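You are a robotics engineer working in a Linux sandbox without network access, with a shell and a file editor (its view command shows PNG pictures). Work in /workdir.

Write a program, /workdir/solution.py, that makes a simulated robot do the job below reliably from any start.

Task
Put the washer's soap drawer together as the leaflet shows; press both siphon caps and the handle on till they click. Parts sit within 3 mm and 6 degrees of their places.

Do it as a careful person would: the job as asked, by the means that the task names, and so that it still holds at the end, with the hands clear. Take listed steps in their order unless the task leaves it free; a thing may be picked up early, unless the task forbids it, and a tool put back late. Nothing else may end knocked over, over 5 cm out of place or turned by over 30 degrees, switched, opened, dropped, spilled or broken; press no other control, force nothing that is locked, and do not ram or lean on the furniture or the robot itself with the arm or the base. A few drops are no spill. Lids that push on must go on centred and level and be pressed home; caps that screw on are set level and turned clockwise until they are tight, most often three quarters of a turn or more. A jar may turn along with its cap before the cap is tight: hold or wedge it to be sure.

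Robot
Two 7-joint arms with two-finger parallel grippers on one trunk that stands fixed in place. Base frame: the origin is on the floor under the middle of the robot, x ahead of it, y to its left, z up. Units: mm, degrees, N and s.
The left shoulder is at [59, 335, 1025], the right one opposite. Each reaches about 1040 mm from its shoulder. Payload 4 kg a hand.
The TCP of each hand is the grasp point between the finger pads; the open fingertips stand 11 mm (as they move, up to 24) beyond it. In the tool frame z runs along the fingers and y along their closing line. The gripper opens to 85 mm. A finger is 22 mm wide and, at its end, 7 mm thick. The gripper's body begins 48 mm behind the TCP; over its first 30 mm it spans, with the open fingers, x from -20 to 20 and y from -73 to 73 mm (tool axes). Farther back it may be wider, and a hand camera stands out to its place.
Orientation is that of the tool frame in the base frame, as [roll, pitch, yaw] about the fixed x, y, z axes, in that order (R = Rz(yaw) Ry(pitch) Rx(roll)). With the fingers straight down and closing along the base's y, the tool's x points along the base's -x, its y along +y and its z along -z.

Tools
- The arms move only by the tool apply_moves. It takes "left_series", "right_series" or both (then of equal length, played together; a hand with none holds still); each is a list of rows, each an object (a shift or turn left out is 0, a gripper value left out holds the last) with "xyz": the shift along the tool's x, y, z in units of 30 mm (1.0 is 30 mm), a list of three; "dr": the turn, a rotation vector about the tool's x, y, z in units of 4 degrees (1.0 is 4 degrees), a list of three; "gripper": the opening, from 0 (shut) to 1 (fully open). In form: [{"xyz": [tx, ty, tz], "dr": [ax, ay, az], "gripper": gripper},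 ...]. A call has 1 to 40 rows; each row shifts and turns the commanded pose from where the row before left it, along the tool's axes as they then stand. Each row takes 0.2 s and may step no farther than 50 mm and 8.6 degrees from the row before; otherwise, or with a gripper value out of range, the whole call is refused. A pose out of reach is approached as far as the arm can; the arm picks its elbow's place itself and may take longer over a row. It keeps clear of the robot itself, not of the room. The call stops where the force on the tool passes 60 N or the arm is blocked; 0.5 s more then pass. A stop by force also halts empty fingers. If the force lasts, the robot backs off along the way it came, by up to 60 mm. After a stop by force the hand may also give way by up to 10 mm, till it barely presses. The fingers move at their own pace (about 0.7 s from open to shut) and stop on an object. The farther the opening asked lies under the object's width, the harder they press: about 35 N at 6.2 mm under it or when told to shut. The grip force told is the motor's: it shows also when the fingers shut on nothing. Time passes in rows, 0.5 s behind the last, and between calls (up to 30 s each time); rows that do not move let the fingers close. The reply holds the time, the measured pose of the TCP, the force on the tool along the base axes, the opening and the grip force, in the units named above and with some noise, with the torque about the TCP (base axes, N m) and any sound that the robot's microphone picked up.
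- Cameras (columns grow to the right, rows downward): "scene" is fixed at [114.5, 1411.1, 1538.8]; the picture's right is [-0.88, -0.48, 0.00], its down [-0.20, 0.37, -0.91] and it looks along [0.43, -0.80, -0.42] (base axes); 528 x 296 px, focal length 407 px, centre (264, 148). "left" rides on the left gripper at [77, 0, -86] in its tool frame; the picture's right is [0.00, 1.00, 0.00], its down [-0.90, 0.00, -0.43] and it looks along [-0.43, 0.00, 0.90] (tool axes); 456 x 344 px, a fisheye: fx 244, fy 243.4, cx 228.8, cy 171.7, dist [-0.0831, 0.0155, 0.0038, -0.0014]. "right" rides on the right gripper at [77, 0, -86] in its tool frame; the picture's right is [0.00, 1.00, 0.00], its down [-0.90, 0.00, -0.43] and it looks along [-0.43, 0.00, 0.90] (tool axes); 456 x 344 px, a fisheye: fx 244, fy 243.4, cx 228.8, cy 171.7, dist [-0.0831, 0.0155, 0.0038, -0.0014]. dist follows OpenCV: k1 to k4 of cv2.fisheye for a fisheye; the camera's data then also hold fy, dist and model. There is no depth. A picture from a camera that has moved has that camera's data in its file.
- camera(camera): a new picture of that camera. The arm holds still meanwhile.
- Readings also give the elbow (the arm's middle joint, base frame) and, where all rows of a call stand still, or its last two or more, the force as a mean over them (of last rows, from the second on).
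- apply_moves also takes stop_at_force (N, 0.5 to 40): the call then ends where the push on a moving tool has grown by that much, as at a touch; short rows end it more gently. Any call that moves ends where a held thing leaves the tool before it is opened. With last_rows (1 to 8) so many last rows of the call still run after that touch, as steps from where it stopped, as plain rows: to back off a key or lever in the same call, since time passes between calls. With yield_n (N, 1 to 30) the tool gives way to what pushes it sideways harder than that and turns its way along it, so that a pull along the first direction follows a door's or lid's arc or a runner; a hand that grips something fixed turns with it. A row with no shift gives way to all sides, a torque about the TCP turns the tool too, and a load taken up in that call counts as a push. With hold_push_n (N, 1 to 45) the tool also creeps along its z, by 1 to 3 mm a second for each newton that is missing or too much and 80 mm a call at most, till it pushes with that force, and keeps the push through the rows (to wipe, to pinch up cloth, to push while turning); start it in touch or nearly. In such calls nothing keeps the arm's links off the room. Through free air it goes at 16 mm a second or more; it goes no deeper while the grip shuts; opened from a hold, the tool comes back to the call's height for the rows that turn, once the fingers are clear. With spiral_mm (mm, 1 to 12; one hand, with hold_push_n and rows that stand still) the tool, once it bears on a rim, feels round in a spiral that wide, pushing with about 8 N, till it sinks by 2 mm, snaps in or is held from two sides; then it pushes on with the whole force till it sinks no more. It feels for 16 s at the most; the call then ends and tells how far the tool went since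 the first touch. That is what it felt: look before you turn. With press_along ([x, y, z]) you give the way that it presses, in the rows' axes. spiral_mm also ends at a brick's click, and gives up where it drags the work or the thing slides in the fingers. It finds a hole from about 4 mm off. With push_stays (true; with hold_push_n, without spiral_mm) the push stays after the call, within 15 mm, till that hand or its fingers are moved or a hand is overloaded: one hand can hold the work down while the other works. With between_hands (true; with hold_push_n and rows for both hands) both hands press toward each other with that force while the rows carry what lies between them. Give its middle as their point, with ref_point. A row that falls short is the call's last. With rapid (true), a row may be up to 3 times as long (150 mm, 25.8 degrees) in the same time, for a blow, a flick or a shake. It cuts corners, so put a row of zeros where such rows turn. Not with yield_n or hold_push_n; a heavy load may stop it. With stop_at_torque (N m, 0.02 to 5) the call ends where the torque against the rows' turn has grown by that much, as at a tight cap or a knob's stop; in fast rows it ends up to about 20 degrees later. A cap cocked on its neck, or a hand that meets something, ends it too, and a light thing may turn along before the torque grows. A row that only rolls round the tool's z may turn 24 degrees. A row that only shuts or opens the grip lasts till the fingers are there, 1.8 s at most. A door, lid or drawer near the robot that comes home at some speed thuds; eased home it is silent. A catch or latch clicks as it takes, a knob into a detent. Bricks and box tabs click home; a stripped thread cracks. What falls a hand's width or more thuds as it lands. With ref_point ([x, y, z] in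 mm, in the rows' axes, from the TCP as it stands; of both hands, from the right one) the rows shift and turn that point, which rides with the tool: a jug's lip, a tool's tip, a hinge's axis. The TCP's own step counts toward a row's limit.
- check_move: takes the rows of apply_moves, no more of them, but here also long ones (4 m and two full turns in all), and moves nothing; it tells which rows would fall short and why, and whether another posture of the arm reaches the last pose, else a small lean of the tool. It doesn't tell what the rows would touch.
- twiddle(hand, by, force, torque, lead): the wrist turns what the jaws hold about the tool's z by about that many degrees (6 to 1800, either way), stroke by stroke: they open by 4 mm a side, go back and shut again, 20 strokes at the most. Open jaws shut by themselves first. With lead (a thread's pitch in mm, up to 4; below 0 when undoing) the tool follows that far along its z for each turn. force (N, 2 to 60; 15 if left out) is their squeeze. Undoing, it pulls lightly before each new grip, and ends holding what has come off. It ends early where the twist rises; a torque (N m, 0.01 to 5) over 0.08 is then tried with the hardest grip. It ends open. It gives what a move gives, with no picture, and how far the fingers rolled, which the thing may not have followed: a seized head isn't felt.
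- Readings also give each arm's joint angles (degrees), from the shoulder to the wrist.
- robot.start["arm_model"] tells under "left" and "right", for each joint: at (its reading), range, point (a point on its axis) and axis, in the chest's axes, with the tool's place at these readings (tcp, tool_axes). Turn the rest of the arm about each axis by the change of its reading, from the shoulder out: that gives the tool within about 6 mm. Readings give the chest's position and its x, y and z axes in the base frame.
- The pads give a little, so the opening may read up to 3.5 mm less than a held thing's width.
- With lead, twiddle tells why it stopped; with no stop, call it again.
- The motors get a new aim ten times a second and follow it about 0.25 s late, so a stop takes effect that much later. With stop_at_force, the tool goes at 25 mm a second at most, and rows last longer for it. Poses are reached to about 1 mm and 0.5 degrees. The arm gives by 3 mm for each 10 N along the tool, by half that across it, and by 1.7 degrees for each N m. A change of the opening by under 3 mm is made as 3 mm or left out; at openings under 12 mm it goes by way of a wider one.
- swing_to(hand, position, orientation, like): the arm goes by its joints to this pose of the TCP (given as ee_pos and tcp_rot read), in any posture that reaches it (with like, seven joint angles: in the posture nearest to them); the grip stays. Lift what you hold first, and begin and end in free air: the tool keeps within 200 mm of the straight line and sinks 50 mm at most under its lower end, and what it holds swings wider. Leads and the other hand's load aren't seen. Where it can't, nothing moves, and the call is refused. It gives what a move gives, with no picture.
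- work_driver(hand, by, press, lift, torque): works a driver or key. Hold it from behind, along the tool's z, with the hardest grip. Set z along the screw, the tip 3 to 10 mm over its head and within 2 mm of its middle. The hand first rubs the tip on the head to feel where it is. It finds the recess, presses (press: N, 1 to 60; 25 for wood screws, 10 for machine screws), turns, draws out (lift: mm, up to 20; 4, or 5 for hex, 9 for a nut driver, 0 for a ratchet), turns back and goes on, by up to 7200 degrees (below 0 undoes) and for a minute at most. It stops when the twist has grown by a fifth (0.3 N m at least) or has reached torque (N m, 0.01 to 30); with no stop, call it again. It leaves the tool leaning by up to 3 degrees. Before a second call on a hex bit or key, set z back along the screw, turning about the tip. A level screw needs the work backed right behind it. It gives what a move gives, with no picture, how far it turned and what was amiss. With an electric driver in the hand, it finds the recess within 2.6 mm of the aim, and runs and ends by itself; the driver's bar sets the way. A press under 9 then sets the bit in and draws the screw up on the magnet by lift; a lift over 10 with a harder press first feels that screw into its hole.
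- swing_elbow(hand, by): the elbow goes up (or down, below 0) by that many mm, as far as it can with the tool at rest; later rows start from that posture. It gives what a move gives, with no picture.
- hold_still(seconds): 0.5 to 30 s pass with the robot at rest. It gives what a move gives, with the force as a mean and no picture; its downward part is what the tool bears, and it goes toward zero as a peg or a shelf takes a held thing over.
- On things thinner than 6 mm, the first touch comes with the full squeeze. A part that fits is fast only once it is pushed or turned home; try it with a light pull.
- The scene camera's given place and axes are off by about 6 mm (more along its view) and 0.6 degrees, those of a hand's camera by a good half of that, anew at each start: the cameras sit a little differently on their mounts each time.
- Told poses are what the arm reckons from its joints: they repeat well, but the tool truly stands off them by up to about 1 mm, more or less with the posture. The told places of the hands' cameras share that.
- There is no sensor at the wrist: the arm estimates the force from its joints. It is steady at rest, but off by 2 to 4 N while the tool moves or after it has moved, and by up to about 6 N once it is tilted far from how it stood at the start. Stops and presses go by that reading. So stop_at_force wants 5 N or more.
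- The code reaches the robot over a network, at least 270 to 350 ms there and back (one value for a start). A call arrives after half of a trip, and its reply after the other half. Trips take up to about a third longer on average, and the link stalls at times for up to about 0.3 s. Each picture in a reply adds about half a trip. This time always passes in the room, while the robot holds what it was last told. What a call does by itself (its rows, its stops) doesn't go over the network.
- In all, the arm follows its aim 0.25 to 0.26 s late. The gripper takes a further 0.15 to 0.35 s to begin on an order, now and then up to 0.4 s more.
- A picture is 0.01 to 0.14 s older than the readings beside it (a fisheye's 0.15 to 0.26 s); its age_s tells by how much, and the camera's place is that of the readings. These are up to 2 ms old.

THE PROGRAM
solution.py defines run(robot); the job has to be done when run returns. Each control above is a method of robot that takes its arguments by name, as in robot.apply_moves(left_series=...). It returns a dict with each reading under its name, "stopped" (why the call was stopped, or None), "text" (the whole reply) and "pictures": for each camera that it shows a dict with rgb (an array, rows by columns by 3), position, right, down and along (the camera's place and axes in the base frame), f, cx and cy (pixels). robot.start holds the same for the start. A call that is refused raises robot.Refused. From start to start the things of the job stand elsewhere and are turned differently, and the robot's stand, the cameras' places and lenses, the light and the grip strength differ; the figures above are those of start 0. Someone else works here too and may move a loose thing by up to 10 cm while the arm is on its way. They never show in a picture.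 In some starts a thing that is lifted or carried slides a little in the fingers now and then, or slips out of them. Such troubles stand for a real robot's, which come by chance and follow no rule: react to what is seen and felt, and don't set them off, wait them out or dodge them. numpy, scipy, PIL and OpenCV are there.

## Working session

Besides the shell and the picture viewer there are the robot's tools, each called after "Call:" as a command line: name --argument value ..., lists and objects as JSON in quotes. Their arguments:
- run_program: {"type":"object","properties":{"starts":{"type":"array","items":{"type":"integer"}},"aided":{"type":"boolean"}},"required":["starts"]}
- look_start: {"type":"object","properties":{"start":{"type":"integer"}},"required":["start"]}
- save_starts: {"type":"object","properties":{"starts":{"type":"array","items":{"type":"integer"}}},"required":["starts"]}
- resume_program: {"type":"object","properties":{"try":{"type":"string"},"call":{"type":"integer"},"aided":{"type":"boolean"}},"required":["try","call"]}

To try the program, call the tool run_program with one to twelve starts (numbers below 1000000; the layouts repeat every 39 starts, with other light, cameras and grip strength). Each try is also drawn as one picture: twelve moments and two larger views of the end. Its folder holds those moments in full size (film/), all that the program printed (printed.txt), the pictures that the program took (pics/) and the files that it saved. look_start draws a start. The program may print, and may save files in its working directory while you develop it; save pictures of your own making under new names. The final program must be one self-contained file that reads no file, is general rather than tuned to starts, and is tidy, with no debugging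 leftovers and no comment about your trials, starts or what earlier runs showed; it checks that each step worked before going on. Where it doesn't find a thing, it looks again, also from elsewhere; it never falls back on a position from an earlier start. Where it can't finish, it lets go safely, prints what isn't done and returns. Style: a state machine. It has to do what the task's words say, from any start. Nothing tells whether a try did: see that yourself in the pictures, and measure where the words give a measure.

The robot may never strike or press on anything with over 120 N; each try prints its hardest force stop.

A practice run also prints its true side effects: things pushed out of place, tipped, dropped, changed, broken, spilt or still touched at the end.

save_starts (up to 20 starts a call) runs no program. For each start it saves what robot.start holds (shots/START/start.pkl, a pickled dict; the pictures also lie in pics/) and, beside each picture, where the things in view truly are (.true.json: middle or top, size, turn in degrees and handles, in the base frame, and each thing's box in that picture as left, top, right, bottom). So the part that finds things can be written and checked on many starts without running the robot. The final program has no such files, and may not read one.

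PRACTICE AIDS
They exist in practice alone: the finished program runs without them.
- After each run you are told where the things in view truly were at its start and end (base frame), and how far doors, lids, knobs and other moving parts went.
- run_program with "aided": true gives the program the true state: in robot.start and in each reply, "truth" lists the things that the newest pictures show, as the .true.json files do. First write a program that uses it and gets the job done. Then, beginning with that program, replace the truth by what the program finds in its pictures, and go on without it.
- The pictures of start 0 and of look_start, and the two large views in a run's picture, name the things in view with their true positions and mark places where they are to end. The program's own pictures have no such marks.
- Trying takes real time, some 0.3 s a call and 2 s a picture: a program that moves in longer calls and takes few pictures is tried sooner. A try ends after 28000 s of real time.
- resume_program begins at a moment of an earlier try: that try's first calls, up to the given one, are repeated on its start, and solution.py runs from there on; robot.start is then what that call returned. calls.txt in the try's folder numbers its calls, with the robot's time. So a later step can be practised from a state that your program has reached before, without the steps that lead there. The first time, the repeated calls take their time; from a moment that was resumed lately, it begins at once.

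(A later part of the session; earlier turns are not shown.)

```bash
cd /workdir; cat src/60_bench*
```

```text
# ------------------------------------------------------------------ the work place

GAZES = unit(np.array([(across, up, 1) for across in (0, -0.35, 0.35) for up in (-0.1, -0.4)]) @ EYE[:3, :3].T)
STANCES = np.array([turn(heading(azimuth), tilt) @ turn(Z, yaw) @ turn(Y, 180)
                    for tilt in (0, 12, 24, 36, 46, 56) for azimuth in range(0, 360, 30 if tilt else 360)
                    for yaw in range(0, 360, 15)])
WIDE_BERTH = 21.0
DRAWER_TOP = (*SHELL_STANDS[:2, 3], RIM, 70, 120)
GROUND_SIZE = (TABLE.high - TABLE.low)[:2].astype(int)


@lru_cache(maxsize=60)
def tops(shape, place):
    """The squares of the ground's map that a shape at a place (as bytes) stands over, and its height there."""
    body, eye = Body(shape, np.frombuffer(place).reshape(4, 4)), 1e6 * Z
    flat = np.clip(carry(body.pose, shape.hull)[:, :2], 0, GROUND_SIZE - 1).astype(int)
    window = tuple(slice(low, high + 1) for low, high in zip(flat.min(0), flat.max(0)))
    rays = unit(np.moveaxis(np.mgrid[window + (slice(1),)], 0, -1) - eye)[:, :, 0]
    return window, eye[2] + body.entry(eye, rays.reshape(-1, 3)).reshape(rays.shape[:2]) * rays[..., 2]


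class Ground:
    """The height of all that stands on the table, for each square millimetre: what a loose part rests on."""

    def __init__(self, board, bodies):
        self.frame = board @ pose(TABLE.low * (1, 1, 0))
        heights = np.full(GROUND_SIZE, TABLE.high[2], np.float32)
        for body in bodies:
            window, top = tops(body.shape, (inverse(self.frame) @ body.pose).tobytes())
            heights[window] = np.maximum(heights[window], top)
        self.lean, self.fat = cv2.erode(heights, np.ones((4, 4))), cv2.dilate(heights, np.ones((7, 7)))

    def level(self, points):
        """Its greatest height, in the base frame, under these points."""
        squares = np.clip(np.round(carry(inverse(self.frame), points)[..., :2]).astype(int), 0, GROUND_SIZE - 1)
        return self.fat[squares[..., 0], squares[..., 1]].max() + self.frame[2, 3]

    def lifts(self, shape, poses):
        """How far each pose of a shape would have to rise to rest on it, at the least and at the most."""
        local, points = inverse(self.frame) @ poses, np.vstack([shape.creases[0][::3], shape.skin[0][::17]])
        points = points @ local[:, :3, :3].transpose(0, 2, 1) + local[:, None, :3, 3]
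        x, y = np.clip(np.round(points[..., :2]).astype(int), 0, GROUND_SIZE - 1).transpose(2, 0, 1)
        return [(heights[x, y] - points[..., 2]).max(1) for heights in (self.lean, self.fat)]

    def misfit(self, shape, poses):
        """How far each pose is sunk into it (above 0) or floats over it (below 0)."""
        return np.clip(0, *self.lifts(shape, poses))

    def settle(self, shape, poses):
        poses = np.array(poses)
        poses[:, 2, 3] += self.lifts(shape, poses)[0]
        return poses


def cheapest_first(choices, surcharge, most):
    """Yields choices, given as (cost, ...), by their whole cost.  The surcharge, which is None for
    a choice that will not do, is slow to work out; that is done for the likeliest few only."""
    priced = []
    for index in np.argsort([choice[0] for choice in choices]):
        cost, *choice = choices[index]
        while priced and priced[0][0] <= cost:
            yield choices[heapq.heappop(priced)[1]][1:]
        extra = surcharge(*choice)
        if extra is not None:
            heapq.heappush(priced, (cost + extra, index))
            most -= 1
        if most == 0:
            break
    yield from (choices[index][1:] for _, index in sorted(priced))


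class Bench:
    """What is known of the work place, and how the hands get about in it."""

    def __init__(self, robot):
        self.robot, self.readings = robot, dict(robot.start)
        self.arms = [Arm(robot, name, self.readings) for name in ("left", "right")]
        self.board, self.table, self.racks = Body(BOARD, None), Body(TABLE, None), Body(RACKS, None, "black")
        self.shell, self.leaflet = Body(SHELL, None, "grey"), Body(LEAFLET, None, "any")
        self.surrounds, self.parts = Body(SURROUNDS, None), kit(self.shell)
        self.unrest, self.random = 0, np.random.default_rng(0)

    def lay_out(self, board):
        self.board.pose = self.table.pose = self.racks.pose = self.surrounds.pose = board

    def on_board(self, x, y, z=0.0):
        return carry(self.board.pose, (x, y, z))

    def over_table(self, point):
        local = carry(inverse(self.table.pose), point)[:2]
        return np.all((TABLE.low[:2] < local) & (local < TABLE.high[:2]))

    def things(self, *but):
        """Everything whose place is known, but for these."""
        bodies = [self.board, self.table, self.racks, self.shell, self.leaflet] + self.parts
        return [body for body in bodies if body.pose is not None and body not in but]

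    def obstacles(self, *but):
        return self.things(*but) + [self.surrounds]

    def other(self, arm):
        return self.arms[arm is self.arms[0]]

    def view(self, reply, arm):
        return View(reply["pictures"][arm.name], arm, arm.tool, [arm.hand] + self.other(arm).limbs)

    def look(self, arm):
        self.readings.update(self.robot.camera(camera=arm.name))
        return self.view(self.readings, arm)

    def room(self, arm, tool, bodies, enough=WIDE_BERTH):
        """How far the hand, with what it holds or the space between its fingers, would be from these bodies."""
        held = carry(inverse(arm.hold), arm.load.shape.hull) if arm.load else JAWS.hull
        return clearance(carry(tool, np.vstack([arm.hand.shape.hull[::3], held[::2]])), bodies, enough)

    def crowded(self, arm, tool, margin=0.0):
        """Whether an arm would come too near the other one at a tool pose."""
        other = self.other(arm)
        return (cdist(arm.bones(tool), other.bones(other.aim)).min() < 135 + margin
                or self.room(arm, tool, other.limbs, 31 + margin) < 30 + margin)

    def clear_above(self, arm, tool):
        """The lowest pose over a tool pose that gives everything a wide berth, and the room that it has."""
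        poses = [shift(z=height) @ tool for height in range(0, 121, 15)]
        rooms = [self.room(arm, raised, self.obstacles(arm.load)) for raised in poses]
        return poses[np.argmax(rooms)], max(rooms)

    def detours(self, arm, start, end, chances):
        """The corners of ways between two poses: straight, over the top, and some that are drawn by lot.
        For a hand that holds a part, those that stay over the board come first."""
        ways = [[]]
        for rise, share, aside in itertools.product((0, 30, 65, 110, 170), (0, 0.6), (0 * X, -0.8 * X, 1.5 * arm.side * Y)):
            level = max(start[2, 3], end[2, 3]) + rise
            if (rise or not aside.any()) and (chances or not share):
                ways.append([pose(aside * rise + (level - tool[2, 3]) * Z) @ righted(tool, share) for tool in (start, end)])
        for _ in range(chances):
            ways.append([pose(self.random.normal((-30, 50 * arm.side, 50), 50))
                         @ righted(tool @ shift(z=-self.random.uniform(0, 70)), self.random.random()) for tool in (start, end)])

        def overhang(corners):
            places = np.abs(carry(inverse(self.board.pose), [tool[:3, 3] for tool in corners + [start, end]]))[:, :2]
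            return np.max(places - BOARD.high[:2] + 25, initial=0)

        return sorted(ways, key=overhang) if arm.load else ways

    def routes(self, arm, goal, alone, chances):
        """Clear ways from where the tool is to a pose in free air."""
        (start, first_room), (end, last_room) = self.clear_above(arm, arm.aim), self.clear_above(arm, goal)
        bodies, needed = self.obstacles(arm.load), min(first_room, last_room) - 3
        least_slack = min(arm.slack([start, end]).min(), 0) - 5
        for corners in self.detours(arm, start, end, chances):
            poses = arm.sweep([start] + corners + [end])
            if arm.slack(poses).min() > least_slack and all(
                    self.room(arm, tool, bodies) > needed and (alone or not self.crowded(arm, tool, -15))
                    for tool in poses[::2] + poses[1::2]):
                yield blend(arm.aim, start, 15) + [start] + poses + [end] + blend(end, goal, 15)

    def go(self, arm, goal, chances=0, first=True):
        """Takes the tool to a pose in free air, if it can; if it goes first, a free hand makes way for it."""
        self.unwind(arm)
        other = self.other(arm)
        first = first and not other.load
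        for poses in itertools.islice(self.routes(arm, goal, first, chances), 2 + chances // 10):
            if first and any(self.crowded(arm, tool, 40) for tool in poses[::-1]):
                self.park(other)
            if arm.can_follow(poses):
                arm.move(poses)
                return True
        return False

    def travel(self, arm, goal):
        if not self.go(arm, goal, 60):
            self.swing_away(arm)
            if not self.go(arm, goal, 60):
                raise Trouble(f"there is no clear way for the {arm.name} hand")

    def parking_places(self, arm):
        """Where a hand may wait, the best place first; with a part in it, that is over the board."""
        spots = [self.on_board(0, 190 * arm.side, 230)] if arm.load else []
        spots.append((420, 550 * arm.side, self.board.pose[2, 3] + 280))
        return [shift(z=rise) @ pose(spot) @ turn(Z, 150 * arm.side) @ turn(Y, 180) for spot in spots for rise in (0, 90, 180)]

    def park(self, arm):
        place = self.parking_places(arm)[0]
        if apart(arm.aim, place)[0] > 20 and not self.go(arm, place, 60, False) and not self.swing_away(arm):
            raise Trouble(f"the {arm.name} hand cannot make way")

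    def swing_away(self, arm):
        """Goes up high, and from there by the joints to a parking place; tells whether there was a way."""
        if arm.load and not self.other(arm).load:
            self.park(self.other(arm))
        places = self.parking_places(arm)
        arm.follow([shift(z=max(places[0][2, 3] - 20 - arm.aim[2, 3], 0)) @ arm.aim], step=20)
        return any(arm.swing(place) for place in places)

    def unwind(self, arm):
        """Brings an arm that has strayed from its usual posture back to it."""
        if arm.flipped:
            self.swing_away(arm)
        arm.raise_elbow()

    def let_go(self, arm, gap, way_back):
        """Opens the fingers a little, draws them off what they stand round, and opens them wide above it."""
        arm.load, arm.way_back = None, way_back
        if way_back is not None:
            arm.open_round(arm.opening, gap)
            arm.move([way_back], step=12)
            arm.way_back = None
        if arm.opening < FULL_OPENING - 3:
            arm.follow([shift(z=max(self.board.pose[2, 3] + 125 - arm.aim[2, 3], 0)) @ arm.aim])
            arm.set_fingers(FULL_OPENING)

    def blocker(self, part):
        """A loose part that lies where this one has to go, or None."""
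        way = np.vstack([carry(part.place @ step, part.shape.hull) for step in [np.eye(4)] + part.entry_path()])
        loose = [other for other in self.parts if other is not part and not other.fitted and other.pose is not None]
        return next((other for other in loose if clearance(way, [other], 5.0) < 4), None)

    def vantages(self, arms, points, wishes, distance, subject):
        """Arms and tool poses that show the points from about one of the wished-for sides, the best first."""
        busy = [body for arm in self.arms if arm.load for body in arm.limbs]
        crowd = cKDTree(np.vstack([carry(body.pose, body.shape.hull[::5]) for body in busy + [self.shell]]))
        choices = []
        for arm, (rank, gaze), extra in itertools.product(arms, enumerate(GAZES), (0, 35, 70, 110)):
            toward = -STANCES[:, :3, :3] @ gaze
            off_wish = np.degrees(np.arccos(np.clip((toward @ unit(np.array(wishes)).T).max(1), -1, 1)))
            tools, toward, off_wish = STANCES[off_wish < 35], toward[off_wish < 35], off_wish[off_wish < 35]
            tools[:, :3, 3] = points.mean(0) + toward * (distance + extra) - tools[:, :3, :3] @ EYE[:3, 3]
            slack, twist = arm.slack(tools), arm.posture(tools).twist
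            costs = (off_wish + 5 * min(rank, 2) + 0.25 * extra + 15 * (1 + tools[:, 2, 2]) + 0.5 * np.maximum(15 - slack, 0)
                     + 0.03 * arm.trespass(tools) + 0.03 * np.abs(twist - arm.posture(arm.aim).twist)
                     + 0.01 * np.linalg.norm(tools[:, :3, 3] - arm.aim[:3, 3], axis=1))
            hands = arm.hand.shape.hull[::60] @ tools[:, :3, :3].transpose(0, 2, 1) + tools[:, None, :3, 3]
            usable = ((slack > 2) & (hands[..., 2].min(1) > self.board.pose[2, 3] + 25)
                      & np.isinf(crowd.query(hands, distance_upper_bound=32)[0]).all(1))
            choices += [(cost, arm, tool) for cost, tool in zip(costs[usable], tools[usable])]

        def hidden(arm, tool):
            if self.room(arm, tool, self.obstacles()) < WIDE_BERTH or busy and self.crowded(arm, tool):
                return None
            blinds = self.things(subject) + busy + [Body(arm.hand.shape, tool)]
            return 90 * (1 - in_sight(carry(tool, EYE[:3, 3]), points, blinds).mean())

        return cheapest_first(choices, hidden, 150)

    def look_at(self, points, wishes, distance, arms=None, subject=None):
        """A picture of the points; after setbacks it is taken from another side."""
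        free = arms or [arm for arm in self.arms if not arm.load]
        wishes = carry(turn(Z, min(self.unrest, 3) * self.random.uniform(-15, 15)), wishes)
        for arm, tool in itertools.islice(self.vantages(free, points, wishes, distance, subject), 12):
            if self.go(arm, tool):
                return self.look(arm)
        raise Trouble("there is no place to look from")

    def patch(self, x, y, z, half_x, half_y, count=5):
        """Points spread over a level patch above the board."""
        steps = np.linspace(-1, 1, count)
        return carry(self.board.pose, [(x + i * half_x, y + j * half_y, z) for i in steps for j in steps])

    def tour(self):
        """Pictures of the whole table."""
        return [self.look_at(self.patch(*patch), [wish], distance, [arm]) for arm in self.arms[::-1]
                for patch, wish, distance in (((10, arm.side * 270, 0, 120, 80), heading(-90 * arm.side, 85), 310),
                                              ((10, arm.side * 330, 0, 120, 50), heading(90 * arm.side, 62), 290),
                                              ((0, arm.side * 20, RIM, 110, 110), Z, 240),
                                              (DRAWER_TOP, heading(90 * arm.side, 52), 230),
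                                              (DRAWER_TOP, heading(180, 55), 210))]

    # ---- measuring things

    def find_kit(self, views):
        """Sets the cameras' places and colours, and the places of the board, the shell and the leaflet."""
        pads = Body(OPEN_PADS, np.eye(4))
        pad_views = [view_of_pads([view for view in views if view.arm is arm]) for arm in self.arms]
        for view in pad_views:
            find_mount(view, pads)
        fit_edges([silhouette(view, "wood") for view in views], {self.board: play(15, (0.01, 0.01, 3))},
                  [], [self.shell], reaches=(24, 18, 12, 8, 6, 4))
        self.shell.pose = self.board.pose @ SHELL_STANDS
        fit_edges(views + pad_views, {self.shell: play(3, (0.01, 0.01, 1))}, [pads],
                  reaches=(6, 5, 4, 3, 2, 2, 1.5, 1.5), mounts=True)
        if support(views, self.shell, [])[0] < 0.62:
            raise Trouble("the drawer's shell is not plain to see")
        self.lay_out(self.shell.pose @ inverse(SHELL_STANDS))
        for view in views:
            view.casts.clear()
        floor = self.patch(*SHELL_STANDS[:2, 3], FLOOR + 0.5, 55, 100, 12)
        for arm in self.arms:
            tones = np.vstack([sample(view.rgb, view.project(floor)[None])[0][view.sees(floor, [self.shell])]
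                               for view in views if view.arm is arm])
            tint = tones[np.argsort(tones.sum(1))[:len(tones) // 3]].mean(0)
            arm.white = tint / tint.mean() * np.median(tones)
        places = [self.board.pose @ shift(x, y) @ LEAFLET_STANDS for x in (0, 7) for y in range(-140, 100, 4)]
        self.leaflet.pose = max(places, key=lambda place: support(views, Body(SHEET, place), [self.shell])[0])

    def ground(self, *but):
        return Ground(self.board.pose, self.things(self.table, *but))

    def put_shell(self, place, was, *but):
        """Gives the shell a new place; the parts that are in it go along."""
        for part in self.parts:
            if (part.fitted or part.clicked) and part.pose is not None and part not in but:
                part.pose = place @ inverse(was) @ part.pose
        self.shell.pose = place

    def fit_shell(self, views, start, slack=play((1, 1.5, 0.5), (0.05, 0.05, 0.3)), free=()):
        """Measures the shell, with the free bodies, from a start; tells how well the pictures bear it out."""
        free = {self.shell: slack, **dict(free)}
        self.put_shell(start, self.shell.pose, *free)
        fit_edges(views, free, [], self.things(*free), reaches=(5, 4, 3, 2, 1.5, 1.5))
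        self.put_shell(self.shell.pose, start, *free)
        return support(views, self.shell, self.things(self.shell))[0]

    @property
    def shell_shift(self):
        """How the shell stands off its place in the fixture, which is open toward the front."""
        return offset(self.board.pose @ SHELL_STANDS, self.shell.pose)

    def follow_shell(self, views):
        """Measures the shell again; it may have slid in its fixture, or together with the board."""
        before = self.shell.pose
        found = [(self.fit_shell(views, before), self.shell.pose)]
        for enough, steps in ((0.85, (0,)), (0.6, (-5, 5))):
            if best_of(found)[0] < enough:
                found += [(self.fit_shell(views, before @ shift(x, y), play((3, 3, 0.3), (0.05, 0.05, 1))) - 0.06, self.shell.pose)
                          for x, y in itertools.product(steps, (0, -6, 6, -12, 12, 20))]
        self.fit_shell(views, best_of(found)[1])
        if apart(before, self.shell.pose)[0] > 3:
            x, y, _, _, _, yaw = self.shell_shift
            boards = [self.board.pose @ SHELL_STANDS @ nudge((x, along, 0, 0, 0, yaw)) @ inverse(SHELL_STANDS)
                      for along in (min(y, 0), y)]
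            self.board.pose = self.racks.pose = max(
                boards, key=lambda board: support(views, Body(RACKS, board), self.things(self.racks, self.board))[0])

    def borne_out(self, part, views):
        """How well the edges in the pictures bear out a part's pose (1 at best)."""
        share, count = support(views, part, self.things(part))
        return share * min(count / 40, 1)

    def gauge(self, part, views, slack):
        """Measures a part and what it goes on in the same pictures; tells how well they bear the part out."""
        free = {part: slack} if part.base is self.shell else {part: slack, part.base: play(0.7, 0.5)}
        self.fit_shell(views, self.shell.pose, free=free)
        return self.borne_out(part, views)

    def shows_in_place(self, part, views):
        """Whether the pictures show a part in its place; it can be no deeper than that, whatever is measured."""
        self.follow_shell(views)
        part.pose = part.place
        share = self.gauge(part, views, play(2, 3))
        part.pose = pose(np.clip(-offset(part.place, part.pose)[2], 0, 4) * part.place[:3, 2]) @ part.pose
        return share > 0.5 and part.in_place()

    def gauge_load(self, arm, views):
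        """Measures how a part sits in the fingers, in which it may have slid and swung."""
        part, others, found = arm.load, self.things(arm.load), []
        slack = play((3, 0.7, 3), (1.5, 5, 1.5), arm.tool[:3, :3])
        for x, z, swing in sorted(itertools.product((0, -5, 5), (0, 5, -5, 10), (0, -8, 8, -16, 16)), key=np.linalg.norm):
            part.pose = arm.tool @ nudge((x, 0, z, 0, swing, 0)) @ inverse(arm.hold)
            fit_edges(views, {part: slack}, [], others, reaches=(5, 4, 3, 2, 1.5, 1.5))
            slid = apart(part.pose, arm.tool @ inverse(arm.hold))[1]
            found.append((self.borne_out(part, views) - 0.006 * slid, part.pose))
            if found[-1][0] > 0.72:
                break
        part.pose = best_of(found)[1]
        if self.gauge(part, views, slack) < 0.5:
            raise Trouble(f"the {part.name} is not plain to see in the fingers")
        arm.hold = inverse(part.pose) @ arm.tool


class Search:
    """Looks for one part in some pictures."""

    def __init__(self, bench, part, views):
        self.bench, self.part, self.ground = bench, part, bench.ground(part)
        self.evidence = [view.evidence(part.colour, bench.table, bench.things(part)) for view in views]

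    def watching(self, point):
        """The evidence of the pictures that were taken near a point and face it."""
        return [seen for seen in self.evidence if np.linalg.norm(seen.view.eye - point) < 450
                and seen.view.sees(point[None], [])[0]]

    def patches(self):
        """The middles of the biggest patches of the part's colour on which the pictures agree."""
        grid = np.moveaxis(np.mgrid[TABLE.low[0]:TABLE.high[0]:4, TABLE.low[1]:TABLE.high[1]:4, :1], 0, -1)[:, :, 0]
        spots, size, plans = [carry(self.bench.board.pose, grid + height * Z) for height in (2, 14, 35, 60)], self.part.shape.size, []
        for level, points in enumerate(spots):
            votes = np.array([vote(seen, points) for seen in self.evidence])
            pro, contra = np.maximum(votes, 0).sum(0), np.maximum(-votes, 0).sum(0)
            plans.append(cv2.GaussianBlur(np.maximum(pro - 0.7 * contra, 0.15 * pro), (0, 0), size / 20) * (1 - level / 10))
        plans, spots = np.array(plans), np.array(spots)
        for _ in range(4):
            spot = spots[np.unravel_index(plans.argmax(), plans.shape)]
            if plans.max() > 0.03:
                yield spot
            plans[np.linalg.norm((spots - spot)[..., :2], axis=-1) < size / 2] = 0

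    def merit(self, evidence, poses):
        """How well poses cover the part's colour, and rest low on what is under them."""
        shape = self.part.shape
        right, wrong = coverage(evidence, shape, poses)
        height = (poses @ np.r_[shape.middle, 1])[:, 2] - self.bench.board.pose[2, 3]
        return right - wrong - 0.002 * height - 0.02 * np.minimum(np.abs(self.ground.misfit(shape, poses)), 15)

    def resting(self, spot, merit):
        """The best poses near a spot in which the part lies flat."""
        shape, settle = self.part.shape, partial(self.ground.settle, self.part.shape)
        steps = [(*heading(azimuth) * shape.size / 6 * far, 0, 0, yaw) for yaw in range(0, 360, 15)
                 for far, azimuth in [(0, 0)] + [(1, azimuth) for azimuth in range(0, 360, 60)]]
        for rest in self.part.rests:
            poses = settle(pose(spot) @ nudge(steps) @ rest @ pose(-shape.middle))
            first = poses[merit(poses).argmax()]
            for best in (first, turn(Z, 180, carry(first, shape.middle)) @ first):
                for spreads in ((shape.size / 9, shape.size / 9, 0, 0, 0, 14), (2, 2, 0, 5, 5, 3)):
                    best = climb(merit, best, spreads, shape.middle, settle=settle)
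                yield best

    def leaning(self, spot, merit):
        """The best poses near a spot in which the part lies anyhow."""
        shape, random = self.part.shape, np.random.default_rng(2)
        steps = np.hstack([random.normal(size=(2000, 3)) * shape.size / 12,
                           Rotation.random(2000, random_state=2).as_rotvec(degrees=True)])
        poses = self.ground.settle(shape, pose(spot) @ nudge(steps) @ pose(-shape.middle))
        spreads = np.repeat([shape.size / 12, 14], 3)
        poses = np.array([climb(merit, start, spreads, shape.middle, 5) for start in poses[np.argsort(-merit(poses))[:8]]])
        best = poses[merit(poses).argmax()]
        for axis, degrees in [(X, 0), (X, 180), (Y, 90), (Y, 180), (Y, 270), (Z, 180)]:
            yield climb(merit, best @ turn(axis, degrees, shape.middle), spreads / 2, shape.middle, 9)

    def guesses(self, way):
        """The six likeliest rough poses of the part, of which a patch gives three at the most."""
        found = []
        for spot in filter(self.watching, self.patches()):
            merit = partial(self.merit, self.watching(spot))
            found += heapq.nlargest(3, ((merit(place[None])[0], place) for place in way(spot, merit)), key=lambda guess: guess[0])
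        return [place for value, place in heapq.nlargest(6, found, key=lambda guess: guess[0]) if value > 0.03]

    def refine(self, start):
        """Fits the part from a rough pose, and tells how well the pictures bear that out (1 at best)."""
        part, others = self.part, self.bench.things(self.part)
        part.pose = start
        evidence = self.watching(part.middle)
        views = [seen.view for seen in evidence]
        if not views or not self.bench.over_table(part.middle):
            return 0.0
        fit_edges(views, {part: play(3, 5)}, [], others, reaches=(5, 4, 3, 2))
        part.level()
        misfit = self.ground.misfit(part.shape, part.pose[None])[0]
        if abs(misfit) < 6:
            part.pose = shift(z=misfit) @ part.pose
        fit_edges(views, {part: play((2, 2, 0.25), (1, 1, 3))}, [], others, reaches=(3, 2, 1.5, 1.5))
        right, wrong = (share[0] for share in coverage(evidence, part.shape, part.pose[None]))
        agreement = (right - wrong + 0.01) / (right + wrong + 0.04)
        return self.bench.borne_out(part, views) * np.clip(agreement / 0.5, 0, 1) * (1 if abs(misfit) < 6 else 0.75)

    def bears_out(self):
        """Whether nothing in the pictures speaks against the part's being where it is thought to be."""
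        part, views = self.part, [seen.view for seen in self.evidence]
        twin = Body(part.shape, part.pose)
        others = self.bench.things(part)
        fit_edges(views, {twin: play(1.5, 1.5)}, [], others, reaches=(4, 3, 2))
        share, count = support(views, twin, others)
        right, wrong = coverage(self.evidence, part.shape, twin.pose[None])
        return (share > 0.4 or count < 25) and wrong[0] < right[0] + 0.05

    def confirm(self):
        """Whether the part lies about as it was thought to; it is then measured."""
        before = self.part.pose
        if self.refine(before) > 0.62 and apart(before, self.part.pose)[0] < 12:
            return True
        self.part.pose = before
        return False

    def spot(self):
        """Looks for the part; its pose is None if it is not in the pictures.  Where it was and where
        it came are tried first, and less proof will do there."""
        part, found = self.part, [(0.0, None)]
        for start in (part.pose, None if part.rack is None else self.bench.board.pose @ part.rack):
            if start is not None and best_of(found)[0] < 0.7:
                found.append((self.refine(start), part.pose))
        expected = best_of(found)
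        for way in (self.resting, self.leaning):
            if best_of(found)[0] < 0.7:
                found += [(self.refine(start), part.pose) for start in self.guesses(way)]
        merit, place = best_of(found)
        part.pose = place if merit > 0.48 else expected[1] if expected[0] > 0.33 else None
        return part.pose is not None
```

```bash
cd /workdir; cat src/40_arm* src/10_head*; cat dev/x_drop.py dev/trace.py dev/dl dev/lg
```

```text
# ------------------------------------------------------------------ the arms

UPPER_ARM, FOREARM, WRIST = 421.0, 314.0, 309.0
USUAL_POSTURE = [-40, 18, -13, 90, 0, 75, 60]
FOREARM_SHAPE = Shape(rods=[(0, 0, -45, FOREARM, 48)], spacing=15)

# The wrist's distance from the shoulder, the forearm's roll, the wrist's bend and twist, and the axis of the bend.
Posture = namedtuple("Posture", "reach roll bend twist hinge")


def blend(start, end, step=30.0, turn_step=7.5):
    """Poses in even steps along the straight way from one pose to another."""
    way = offset(start, end)
    count = max(1, int(np.ceil(max(np.linalg.norm(way[:3]) / step, np.linalg.norm(way[3:]) / turn_step) - 1e-6)))
    return list(start @ nudge(np.arange(1, count + 1)[:, None] / count * way))


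class Arm:
    """One arm: its reach, its moves, its camera and the part it holds."""

    def __init__(self, robot, name, readings):
        self.robot, self.name, self.readings = robot, name, readings
        self.side = 1 if name == "left" else -1
        self.shoulder = np.array([59.0, 335.0 * self.side, 1025.0])
        self.mount, self.white = np.zeros(6), np.full(3, 210, np.float32)
        self.aim, self.load, self.hold, self.way_back, self.clicks = self.tool, None, None, None, 0

    def reading(self, key):
        return np.asarray(self.readings[f"{self.name}_{key}"], float)

    @property
    def tool(self):
        return pose(self.reading("ee_pos"), Rotation.from_euler("xyz", self.reading("tcp_rot"), degrees=True).as_matrix())

    @property
    def opening(self):
        return float(np.clip(self.reading("opening"), 0, FULL_OPENING))

    @property
    def flipped(self):
        """Whether the shoulder or the wrist is bent the other way than usual."""
        angles = self.reading("joint angles")
        return abs(angles[0]) > 105 or abs(angles[2]) > 120 or angles[5] < 0

    @property
    def hand(self):
        return Body(hand_shape(round(self.opening)), self.tool)

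    @property
    def limbs(self):
        wrist = carry(self.tool, -WRIST * Z)
        return [self.hand, Body(FOREARM_SHAPE, frame_of(wrist, self.reading("elbow") - wrist, (1, 2, 3)))]

    def joints(self, tools):
        """Where the wrist and the elbow will be at these tool poses."""
        wrist = tools[..., :3, 3] - WRIST * tools[..., :3, 2]
        span = wrist - self.shoulder
        reach = np.linalg.norm(span, axis=-1, keepdims=True)
        along = np.minimum((UPPER_ARM ** 2 - FOREARM ** 2 + reach ** 2) / (2 * reach), UPPER_ARM)
        outward = unit(np.cross(Z, span)) * self.side
        up = unit(np.cross(span, outward)) * self.side
        return wrist, self.shoulder + unit(span) * along + (0.988 * up + 0.155 * outward) * np.sqrt(UPPER_ARM ** 2 - along ** 2)

    def bones(self, tool):
        """Points along the middle of the arm, from the back of the hand to the shoulder."""
        corners = [carry(tool, -130 * Z), *self.joints(tool), self.shoulder]
        return np.vstack([np.linspace(start, end, 9) for start, end in zip(corners, corners[1:])])

    def posture(self, tools):
        """How the arm will stand at these tool poses."""
        (wrist, elbow), forward = self.joints(tools), tools[..., :3, 2]
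        forearm = unit(wrist - elbow)
        hinge = unit(np.cross(forward, forearm))
        twist = np.degrees(np.arctan2((hinge * tools[..., :3, 0]).sum(-1), (hinge * tools[..., :3, 1]).sum(-1)))
        return Posture(np.linalg.norm(wrist - self.shoulder, axis=-1), angle(hinge, np.cross(forearm, elbow - self.shoulder)),
                       angle(forearm, forward), twist, hinge)

    def trespass(self, tools):
        """How far the wrist would be over on the other arm's side."""
        return np.maximum(-self.side * (tools[..., 1, 3] - WRIST * tools[..., 1, 2]), 0)

    def slack(self, tools):
        """Roughly how many degrees the tightest joint has to spare at these tool poses."""
        tools = np.asarray(tools)
        reach, roll, bend, twist, _ = self.posture(tools)
        return np.min([(724 - reach) / 2, (reach - 280) / 2, (105 - roll) / 1.5, bend - 20, 111 - bend, 158 - np.abs(twist),
                       (270 - self.trespass(tools)) / 3], axis=0)

    def sweep(self, corners):
        """Poses along straight lines through the corners; the wrist untwists the way it can."""
        poses, all_twists = [], self.posture(np.array(corners)).twist
        all_twists[0] += 360 * np.round((self.side * self.reading("joint angles")[6] - all_twists[0]) / 360)
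        for start, end, twists in zip(corners, corners[1:], zip(all_twists, all_twists[1:])):
            stride = 30.0 if self.load else 42.0
            count = 1 + int(max(apart(start, end)[0] / stride, angle(start[:3, 2], end[:3, 2]) / 4,
                                abs(twists[1] - twists[0]) / 7))
            for share in np.arange(1, count + 1) / count:
                between = start + (end - start) * share
                hinge = self.posture(frame_of(between[:3, 3], between[:3, 2], (1, 2, 3))).hinge
                poses.append(frame_of(between[:3, 3], between[:3, 2], hinge)
                             @ turn(Z, twists[0] + (twists[1] - twists[0]) * share))
        return poses

    def call(self, rows, **options):
        return self.note(self.robot.apply_moves(**{f"{self.name}_series": rows}, **options))

    def swing(self, goal):
        """Goes by the joints to a pose in the usual posture; tells whether there was a way."""
        angles = Rotation.from_matrix(goal[:3, :3]).as_euler("xyz", degrees=True)
        try:
            self.note(self.robot.swing_to(hand=self.name, position=goal[:3, 3].tolist(), orientation=angles.tolist(),
                                          like=USUAL_POSTURE))
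        except self.robot.Refused:
            return False
        self.aim = self.tool
        return True

    def raise_elbow(self):
        elbow, usual = self.reading("elbow"), self.joints(self.tool)[1]
        if np.linalg.norm(elbow - usual) > 75 and elbow[2] < usual[2] - 3:
            self.note(self.robot.swing_elbow(hand=self.name, by=float(usual[2] - elbow[2])))

    def can_follow(self, poses):
        rows = self.rows(poses[::-1 - len(poses) // 40][::-1], np.inf, np.inf)
        return "fall short" not in self.robot.check_move(**{f"{self.name}_series": rows})["text"]

    def note(self, reply):
        self.readings.update(reply)
        sounds = " ".join(line for line in reply["text"].splitlines() if "heard" in line)
        self.clicks += sounds.count("snap") + sounds.count("click") - sounds.count("pop")
        if self.load:
            self.load.pose = self.tool @ inverse(self.hold)
        return reply["stopped"]

    def rows(self, poses, step, turn_step):
        steps = [self.aim]
        for target in poses:
            steps += blend(steps[-1], target, step, turn_step)
        ways = [offset(before, after) for before, after in zip(steps, steps[1:])]
        return [{"xyz": (way[:3] / 30).tolist(), "dr": (way[3:] / 4).tolist()} for way in ways]

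    def follow(self, poses, step=45.0, turn_step=8.4, **options):
        """Runs through the poses; returns why it was stopped, or None."""
        rows, stopped = self.rows(poses, step, turn_step) + [{}, {}], None
        while rows and not stopped:
            stopped, rows = self.call(rows[:40], **options), rows[40:]
        self.aim = self.tool if stopped else poses[-1]
        if self.load and not self.holding():
            raise Trouble(f"the {self.load.name} left the fingers")
        return stopped

    def move(self, poses, step=45.0, within=2.5):
        """A move through free air, which has to arrive; what is left over is taken out once."""
        stopped = self.follow(poses, step)
        distance, degrees = apart(self.tool, poses[-1])
        if not stopped and within < max(distance, 2 * degrees) < 15:
            self.aim = self.tool
            stopped = self.follow(poses[-1:])
            distance, degrees = apart(self.tool, poses[-1])
        if stopped or distance > 4 or degrees > 2:
            self.aim = self.tool
            raise Trouble(f"the {self.name} hand did not get to its place ({stopped or 'out of reach'})")

    def trim(self, target):
        self.move([target], within=0.9)

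    def feel_round(self, way):
        """Feels in a small spiral for the hole, pushing lightly along a way."""
        self.call([{}] * 3, hold_push_n=10, spiral_mm=4, press_along=(way @ self.tool[:3, :3]).tolist())
        self.aim = self.tool

    def push(self, way, force, depth=45.0):
        """Pushes harder step by step, giving way to the side, till something clicks; then it eases off."""
        rest, clicks, start = self.reading("force"), self.clicks, self.tool
        for _ in range(20):
            felt = self.reading("force") - rest
            if self.clicks > clicks or -felt @ way > force or (self.tool - start)[:3, 3] @ way > depth:
                break
            if self.follow([pose(3 * way + 0.3 * (felt - way * (felt @ way))) @ self.aim]):
                break
        self.follow([self.tool], step=8)
        return self.clicks > clicks

    def set_fingers(self, opening):
        self.call([{"gripper": min(opening / FULL_OPENING, 1.0)}, {}, {}])

    def open_round(self, width, gap):
        self.set_fingers(max(width + 2 * gap, 13))

    def grasp(self, part, width):
        self.set_fingers(0)
        if not self.holding() or not -4.5 < self.opening - width < 2.5:
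            raise Trouble(f"the fingers did not get hold of the {part.name}")

    def holding(self):
        return self.opening > 0.8 and self.reading("grasp_force") > 8
"""Puts the washer's soap drawer together in the order of the leaflet.

Every part is found in the hand cameras' pictures by fitting its drawing to them, and is
measured again in the fingers, just over its place, before it is put in.  A state machine
(class Job) takes each part through find, take, aim, fit and check.  Units: mm, degrees, N.
"""
import copy
import heapq
import itertools
from collections import namedtuple
from functools import cached_property, lru_cache, partial

import cv2
import numpy as np
from scipy.linalg import block_diag
from scipy.spatial import cKDTree
from scipy.spatial.distance import cdist
from scipy.spatial.transform import Rotation


class Trouble(Exception):
    """A step did not work out; the state machine looks again."""


# ------------------------------------------------------------------ poses (4 x 4 matrices)

X, Y, Z = np.eye(3)


def unit(vector):
    return vector / (np.linalg.norm(vector, axis=-1, keepdims=True) + 1e-12)


def pose(position=(0, 0, 0), axes=np.eye(3)):
    result = np.eye(4)
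    result[:3, :3], result[:3, 3] = axes, position
    return result


def shift(x=0.0, y=0.0, z=0.0):
    return pose((x, y, z))


def turn(axis, degrees, about=np.zeros(3)):
    axes = Rotation.from_rotvec(unit(np.asarray(axis, float)) * degrees, degrees=True).as_matrix()
    return pose(about - axes @ about, axes)


def inverse(frame):
    return pose(-frame[:3, :3].T @ frame[:3, 3], frame[:3, :3].T)


def carry(frame, points):
    return np.asarray(points, float) @ frame[:3, :3].T + frame[:3, 3]


def nudge(steps):
    """Pose, or poses, of six numbers each: a shift and a rotation vector."""
    steps = np.asarray(steps, float)
    result = np.tile(np.eye(4), steps.shape[:-1] + (1, 1))
    result[..., :3, :3] = Rotation.from_rotvec(steps[..., 3:], degrees=True).as_matrix()
    result[..., :3, 3] = steps[..., :3]
    return result


def offset(origin, frame):
    """The six numbers that lead from one pose to another, in the axes of the first."""
    step = inverse(origin) @ frame
    return np.r_[step[:3, 3], Rotation.from_matrix(step[:3, :3]).as_rotvec(degrees=True)]


def apart(one, other):
    """Distance and angle between two poses."""
    step = offset(one, other)
    return np.linalg.norm(step[:3]), np.linalg.norm(step[3:])


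def angle(one, other):
    return np.degrees(np.arccos(np.clip((unit(one) * unit(other)).sum(-1), -1, 1)))


def frame_of(position, z_axis, y_hint):
    z_axis = unit(np.asarray(z_axis, float))
    x_axis = unit(np.cross(y_hint, z_axis))
    return pose(position, np.column_stack([x_axis, np.cross(z_axis, x_axis), z_axis]))


def above(tool, height):
    """A tool pose raised in the plane of its fingers, so that they slide off what they stand round."""
    return pose(unit(Z - tool[2, 1] * tool[:3, 1]) * height) @ tool


def righted(tool, share):
    """A tool pose with a share of its lean taken out."""
    return turn(np.cross(Z, tool[:3, 2]), share * angle(tool[:3, 2], -Z), about=tool[:3, 3]) @ tool


def heading(azimuth, elevation=0.0):
    a, e = np.radians([azimuth, elevation])
    return np.array([np.cos(a) * np.cos(e), np.sin(a) * np.cos(e), np.sin(e)])




# ---- practice only: let parts fall on their way, to try the recovery
_DROPPED = set(); _RNG = [None]
_move = Arm.move
def _dropping_move(arm, poses, *a, **k):
    job = _JOB[0]
    if _RNG[0] is None: _RNG[0] = np.random.default_rng(int(arm.readings['time_s'] * 1000))
    R = _RNG[0]
    if arm.load and sys._getframe(1).f_code.co_name == 'go' and id(arm.load) not in _DROPPED and len(poses) > 4:
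        if R.random() < (0.3 if isinstance(arm.load, (Cap, Handle)) else 0.75):
            _DROPPED.add(id(arm.load))
            rows = arm.rows(poses, 45.0, 8.4); n = int(R.integers(3, len(rows)))
            for i in range(0, n - 2, 40): arm.call(rows[i:min(i + 40, n - 2)])
            rows[n - 2]['gripper'] = min((arm.opening + 14) / 85, 1)
            arm.call(rows[n - 2:n + 1] + [{}, {}]); arm.call([{'gripper': 0}, {}, {}]); arm.aim = arm.tool
            log('## DROP', arm.load.name, n, len(rows), _rel(job.bench, arm.load))
            raise Trouble(f"the {arm.load.name} was let fall")
    return _move(arm, poses, *a, **k)
Arm.move = _dropping_move
_choose = Job.choose_part
def choose_part(job):
    if (job.worn_out or job.bench.unrest >= 6) and job.due is not None and not any(a.load for a in job.bench.arms):
        print('FATAL', job.due.name); job.due.fitted = True; job.bench.unrest = job.moves = 0
        if sum(1 for p in job.bench.parts if p.fitted and not (p.pose is not None and p.in_place())) > 2: return job.finish
    return _choose(job)
Job.choose_part = choose_part


# ---- debug tracing (development only)
import pickle, time, os, sys
np.set_printoptions(suppress=True, linewidth=200, precision=2)
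_LOG = open('log.txt', 'w'); _REC = []; _JOB = [None]
def log(*a): print(*a, file=_LOG, flush=True)
def _r(x, n=1): return np.round(np.asarray(x, float), n).tolist()
def _wrap(cls, name, after=None, before=None):
    f = getattr(cls, name)
    def g(self, *a, **k):
        c = before(self, *a, **k) if before else None
        r = f(self, *a, **k)
        if after: after(self, r, c, *a, **k)
        return r
    g.__name__ = name; setattr(cls, name, g)
def _snapshot(b):
    return dict(shell=b.shell.pose, leaflet=b.leaflet.pose, board=b.board.pose, parts=[(p.pose, p.fitted) for p in b.parts], mounts=[a.mount for a in b.arms], white=[a.white for a in b.arms],
                loads=[(b.parts.index(a.load), a.hold) if a.load else None for a in b.arms])
import io, base64
_STATES = []; _CALLS = [0]
def _objects(job):
    b = job.bench
    return [job, b, *b.arms, b.board, b.table, b.racks, b.shell, b.leaflet, b.surrounds, *b.parts]
def _freeze(job):
    objs = _objects(job)
    class P(pickle.Pickler):
        def persistent_id(self, o):
            for i, x in enumerate(objs):
                if o is x: return ('obj', i)
            if isinstance(o, tuple) and hasattr(o, '_fields'): return ('nt', type(o).__name__, tuple(o))
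            if isinstance(o, View): return ('none',)
    f = io.BytesIO()
    P(f).dump([{k: v for k, v in vars(o).items() if k not in ('robot', 'readings', 'shape', 'views', 'goal', 'rack', 'base', 'name', 'colour', 'parts', 'arms')} for o in objs])
    return f.getvalue()
def _thaw(job, data):
    objs = _objects(job)
    class U(pickle.Unpickler):
        def persistent_load(self, t):
            return objs[t[1]] if t[0] == 'obj' else globals()[t[1]](*t[2]) if t[0] == 'nt' else None
    for o, d in zip(objs, U(io.BytesIO(data)).load()): vars(o).update(d)
class _Counted:
    def __init__(self, robot): self._r = robot
    def __getattr__(self, k):
        f = getattr(self._r, k)
        if k in ('start', 'Refused'): return f
        def g(*a, **kw):
            _CALLS[0] += 1
            return f(*a, **kw)
        return g
def _state(name):
    def before(job, *a, **k):
        _JOB[0] = job
        _STATES.append((_CALLS[0], name, _freeze(job)))
        log(f"== {name} [{job.part.name if job.part else ''}] t={job.bench.readings['time_s']:.0f} cpu={time.process_time():.0f} views={len(_REC)} call={_CALLS[0]}")
    return before
for _n, _f in list(vars(Job).items()):
    if callable(_f) and _n not in ('__init__', 'run', 'height', 'close_on', 'carry_on', 'come_behind') and not _n.startswith('_'): _wrap(Job, _n, before=_state(_n))
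def _view(b, v, c, reply, arm):
    v.index = len(_REC)
    _REC.append(dict(pic=reply['pictures'][arm.name], arm=arm.name, readings={k: x for k, x in reply.items() if k not in ('pictures', 'arm_model')}, snap=_snapshot(b)))
_wrap(Bench, 'view', _view)
def _truth(b, p):
    T = [t for t in b.readings.get('truth') or [] if p.name in t['name']]
    return _r(min([p.middle - t['centre'] for t in T], key=np.linalg.norm)) if T and p.pose is not None else ''
def _rel(b, p): return _r(carry(inverse(b.board.pose), p.middle)) if p.pose is not None else None
_MER = []
_wrap(Search, 'refine', lambda b, r, c, *a: _MER.append(round(float(r), 2)))
def _spot(s, r, c):
    b, p, views = s.bench, s.part, [e.view for e in s.evidence]
    log('  spot', p.name, r, _rel(b, p), _r(p.down, 2) if r else '', _MER[-8:], _truth(b, p), [v.index for v in views][:4]); _MER.clear()
_wrap(Search, 'spot', _spot, lambda *a: _MER.clear()); _wrap(Search, 'confirm', _spot, lambda *a: _MER.clear())
def _gauge(b, r, c, p, views, slack):
    log('  gauge', p.name, round(float(r), 2), 'moved', _r(offset(c[0], p.pose)), 'to place', _r(offset(p.place, p.pose)), 'shell', _r(offset(c[1], b.shell.pose)), _truth(b, p), [v.index for v in views])
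_wrap(Bench, 'gauge', _gauge, lambda b, p, v, s: (next((a.tool @ inverse(a.hold) for a in b.arms if a.load is p), p.pose), b.shell.pose))
_wrap(Cap, 'bore', lambda p, r, c, v, o: log('  bore', v.index, round(float(r), 2)))
def _plan(job, r, c):
    pl = job.plan; t = job.part.pose @ pl.grip.hold; u = pl.place @ pl.grip.hold
    log('  plan', pl.arm.name, 'final' if pl.final else 'pass' if pl.onward else 'shift', 'w', pl.grip.width, 'tilts', _r([angle(t[:3, 2], -Z), angle(u[:3, 2], -Z)], 0), 'slack', _r(pl.arm.slack([t, u]), 0),
        'room', _r([finger_room(job.bench, job.part, job.part.pose, pl.grip, pl.gap), finger_room(job.bench, job.part, pl.place, pl.grip, 0)]), 'to', _r(carry(inverse(job.bench.board.pose), pl.place[:3, 3]), 0))
_wrap(Job, 'choose_grip', _plan)
_wrap(Job, 'reach', lambda job, r, c: (log('  reach', _MER, _r(offset(c, job.part.pose)), _truth(job.bench, job.part)), _MER.clear()), lambda job: (_MER.clear(), job.part.pose)[1])
_NC = [0]
def _call(arm, r, c, rows, **o):
    t = arm.readings['text']; _NC[0] += 1
    extra = ' | '.join(l for l in t.split('\n') if l and not any(l.startswith(k) for k in ('time_s', 'left_', 'right_', 'chest', 'left joints', 'right joints', 'head pan')))
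    if o or r or extra or (len(rows) <= 3 and (arm.load or rows[0].get('gripper') == 0)):
        h = _r(offset(arm.load.place, arm.load.pose)) if arm.load and apart(arm.load.place, arm.load.pose)[0] < 80 else ''
        log('   call', arm.name[0], len(rows), o or '', 'F', _r(arm.reading('force'), 0), 'open', arm.opening, float(arm.reading('grasp_force')), h, r or extra[:200])
_wrap(Arm, 'call', _call)
def _follow(arm, r, c, poses, *a, **k):
    d = apart(arm.tool, poses[-1])
    if (d[0] > 4 or d[1] > 2) and sys._getframe(2).f_code.co_name not in ('press', 'push'):
        log('   short', arm.name, _r(d), 'goal', _r(poses[-1][:3, 3], 0), _r(poses[-1][:3, 2], 2), 'model', _r([x for i, x in enumerate(arm.posture(poses[-1])) if i != 4], 0), 'q', _r(arm.reading('joint angles'), 0), 'elbow', _r(arm.reading('elbow'), 0))
_wrap(Arm, 'follow', _follow)
_print = print
def print(*a, **k):
    _print(*a, **k)
    if 'file' not in k: log('!!', *a)
_run = run
def run(robot):
    robot = _Counted(robot)
    try:
        if 'RESUME' in globals():
            _CALLS[0] = RESUME[0]; job = Job(robot); _thaw(job, base64.b64decode(RESUME[2])); job.bench.unrest = job.moves = 0
            globals().get('TWEAK', lambda job: None)(job)
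            job.find_board = getattr(job, RESUME[1]); job.run()
        else: _run(robot)
    except Exception:
        import traceback; log(traceback.format_exc()); raise
    finally: pickle.dump(_REC, open('views.pkl', 'wb')); pickle.dump(_STATES, open('states.pkl', 'wb'))
def _bears(s, r, c):
    p, views = s.part, [e.view for e in s.evidence]
    if len(views) > 1: log('  bears', p.name, r, _r(support(views, p, s.bench.things(p)), 2), _r(np.ravel(coverage(s.evidence, p.shape, p.pose[None])), 2))
_wrap(Search, 'bears_out', _bears)
#!/bin/bash
# dl RUN_START PATTERN [lines] : compact log after the last drop of a part
f=$(ls -d /workdir/runs/*$1)/log.txt
n=$(grep -n "## DROP $2" $f | ${4:-tail} -1 | cut -d: -f1)
tail -n +$n $f | sed 's/head pan, tilt: \[[^]]*\]\( | \)\?//; s/\.0\([],]\)/\1/g; s/the force on the tool changed by as much as was asked.*/FORCE/; s/{.stop_at_force.: \([0-9]*\)}/s\1/; s/ cpu=[0-9]*//' | grep -v "^== \(choose_part\|size_up\|done\|let_go\|recover\|take\|set_down\|release\|reach\|find\|look_round\)" | grep -v "^   call . [0-9]* s\(10\|20\|7\|1[0-9]\) F.*[0-9]  *$" | grep -v "^   call . [0-9]*  F.*[0-9]  *$" | head -${3:-16} | cut -c1-170
#!/bin/bash
# lg RUN_START [pattern to start from] [width] : compact log
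f=$(ls -d /workdir/runs/*$1)/log.txt
sed -n "/${2:-== find}/,\$p" $f | sed 's/head pan, tilt: \[[^]]*\]\( | \)\?//; s/\.0\([],]\)/\1/g; s/the force on the tool changed by as much as was asked.*/FORCE/; s/{.stop_at_force.: \([0-9]*\)}/s\1/' | grep -v "^== \(choose_part\|size_up\|done\|let_go\|recover\|choose_grip\|take\|set_down\|release\)" | grep -v "^   call . [0-9]* s\(10\|20\|7\) F.*[0-9]  *$" | grep -v "^   call . [0-9]*  F.*[0-9]  *$" | cut -c1-${3:-200}
```

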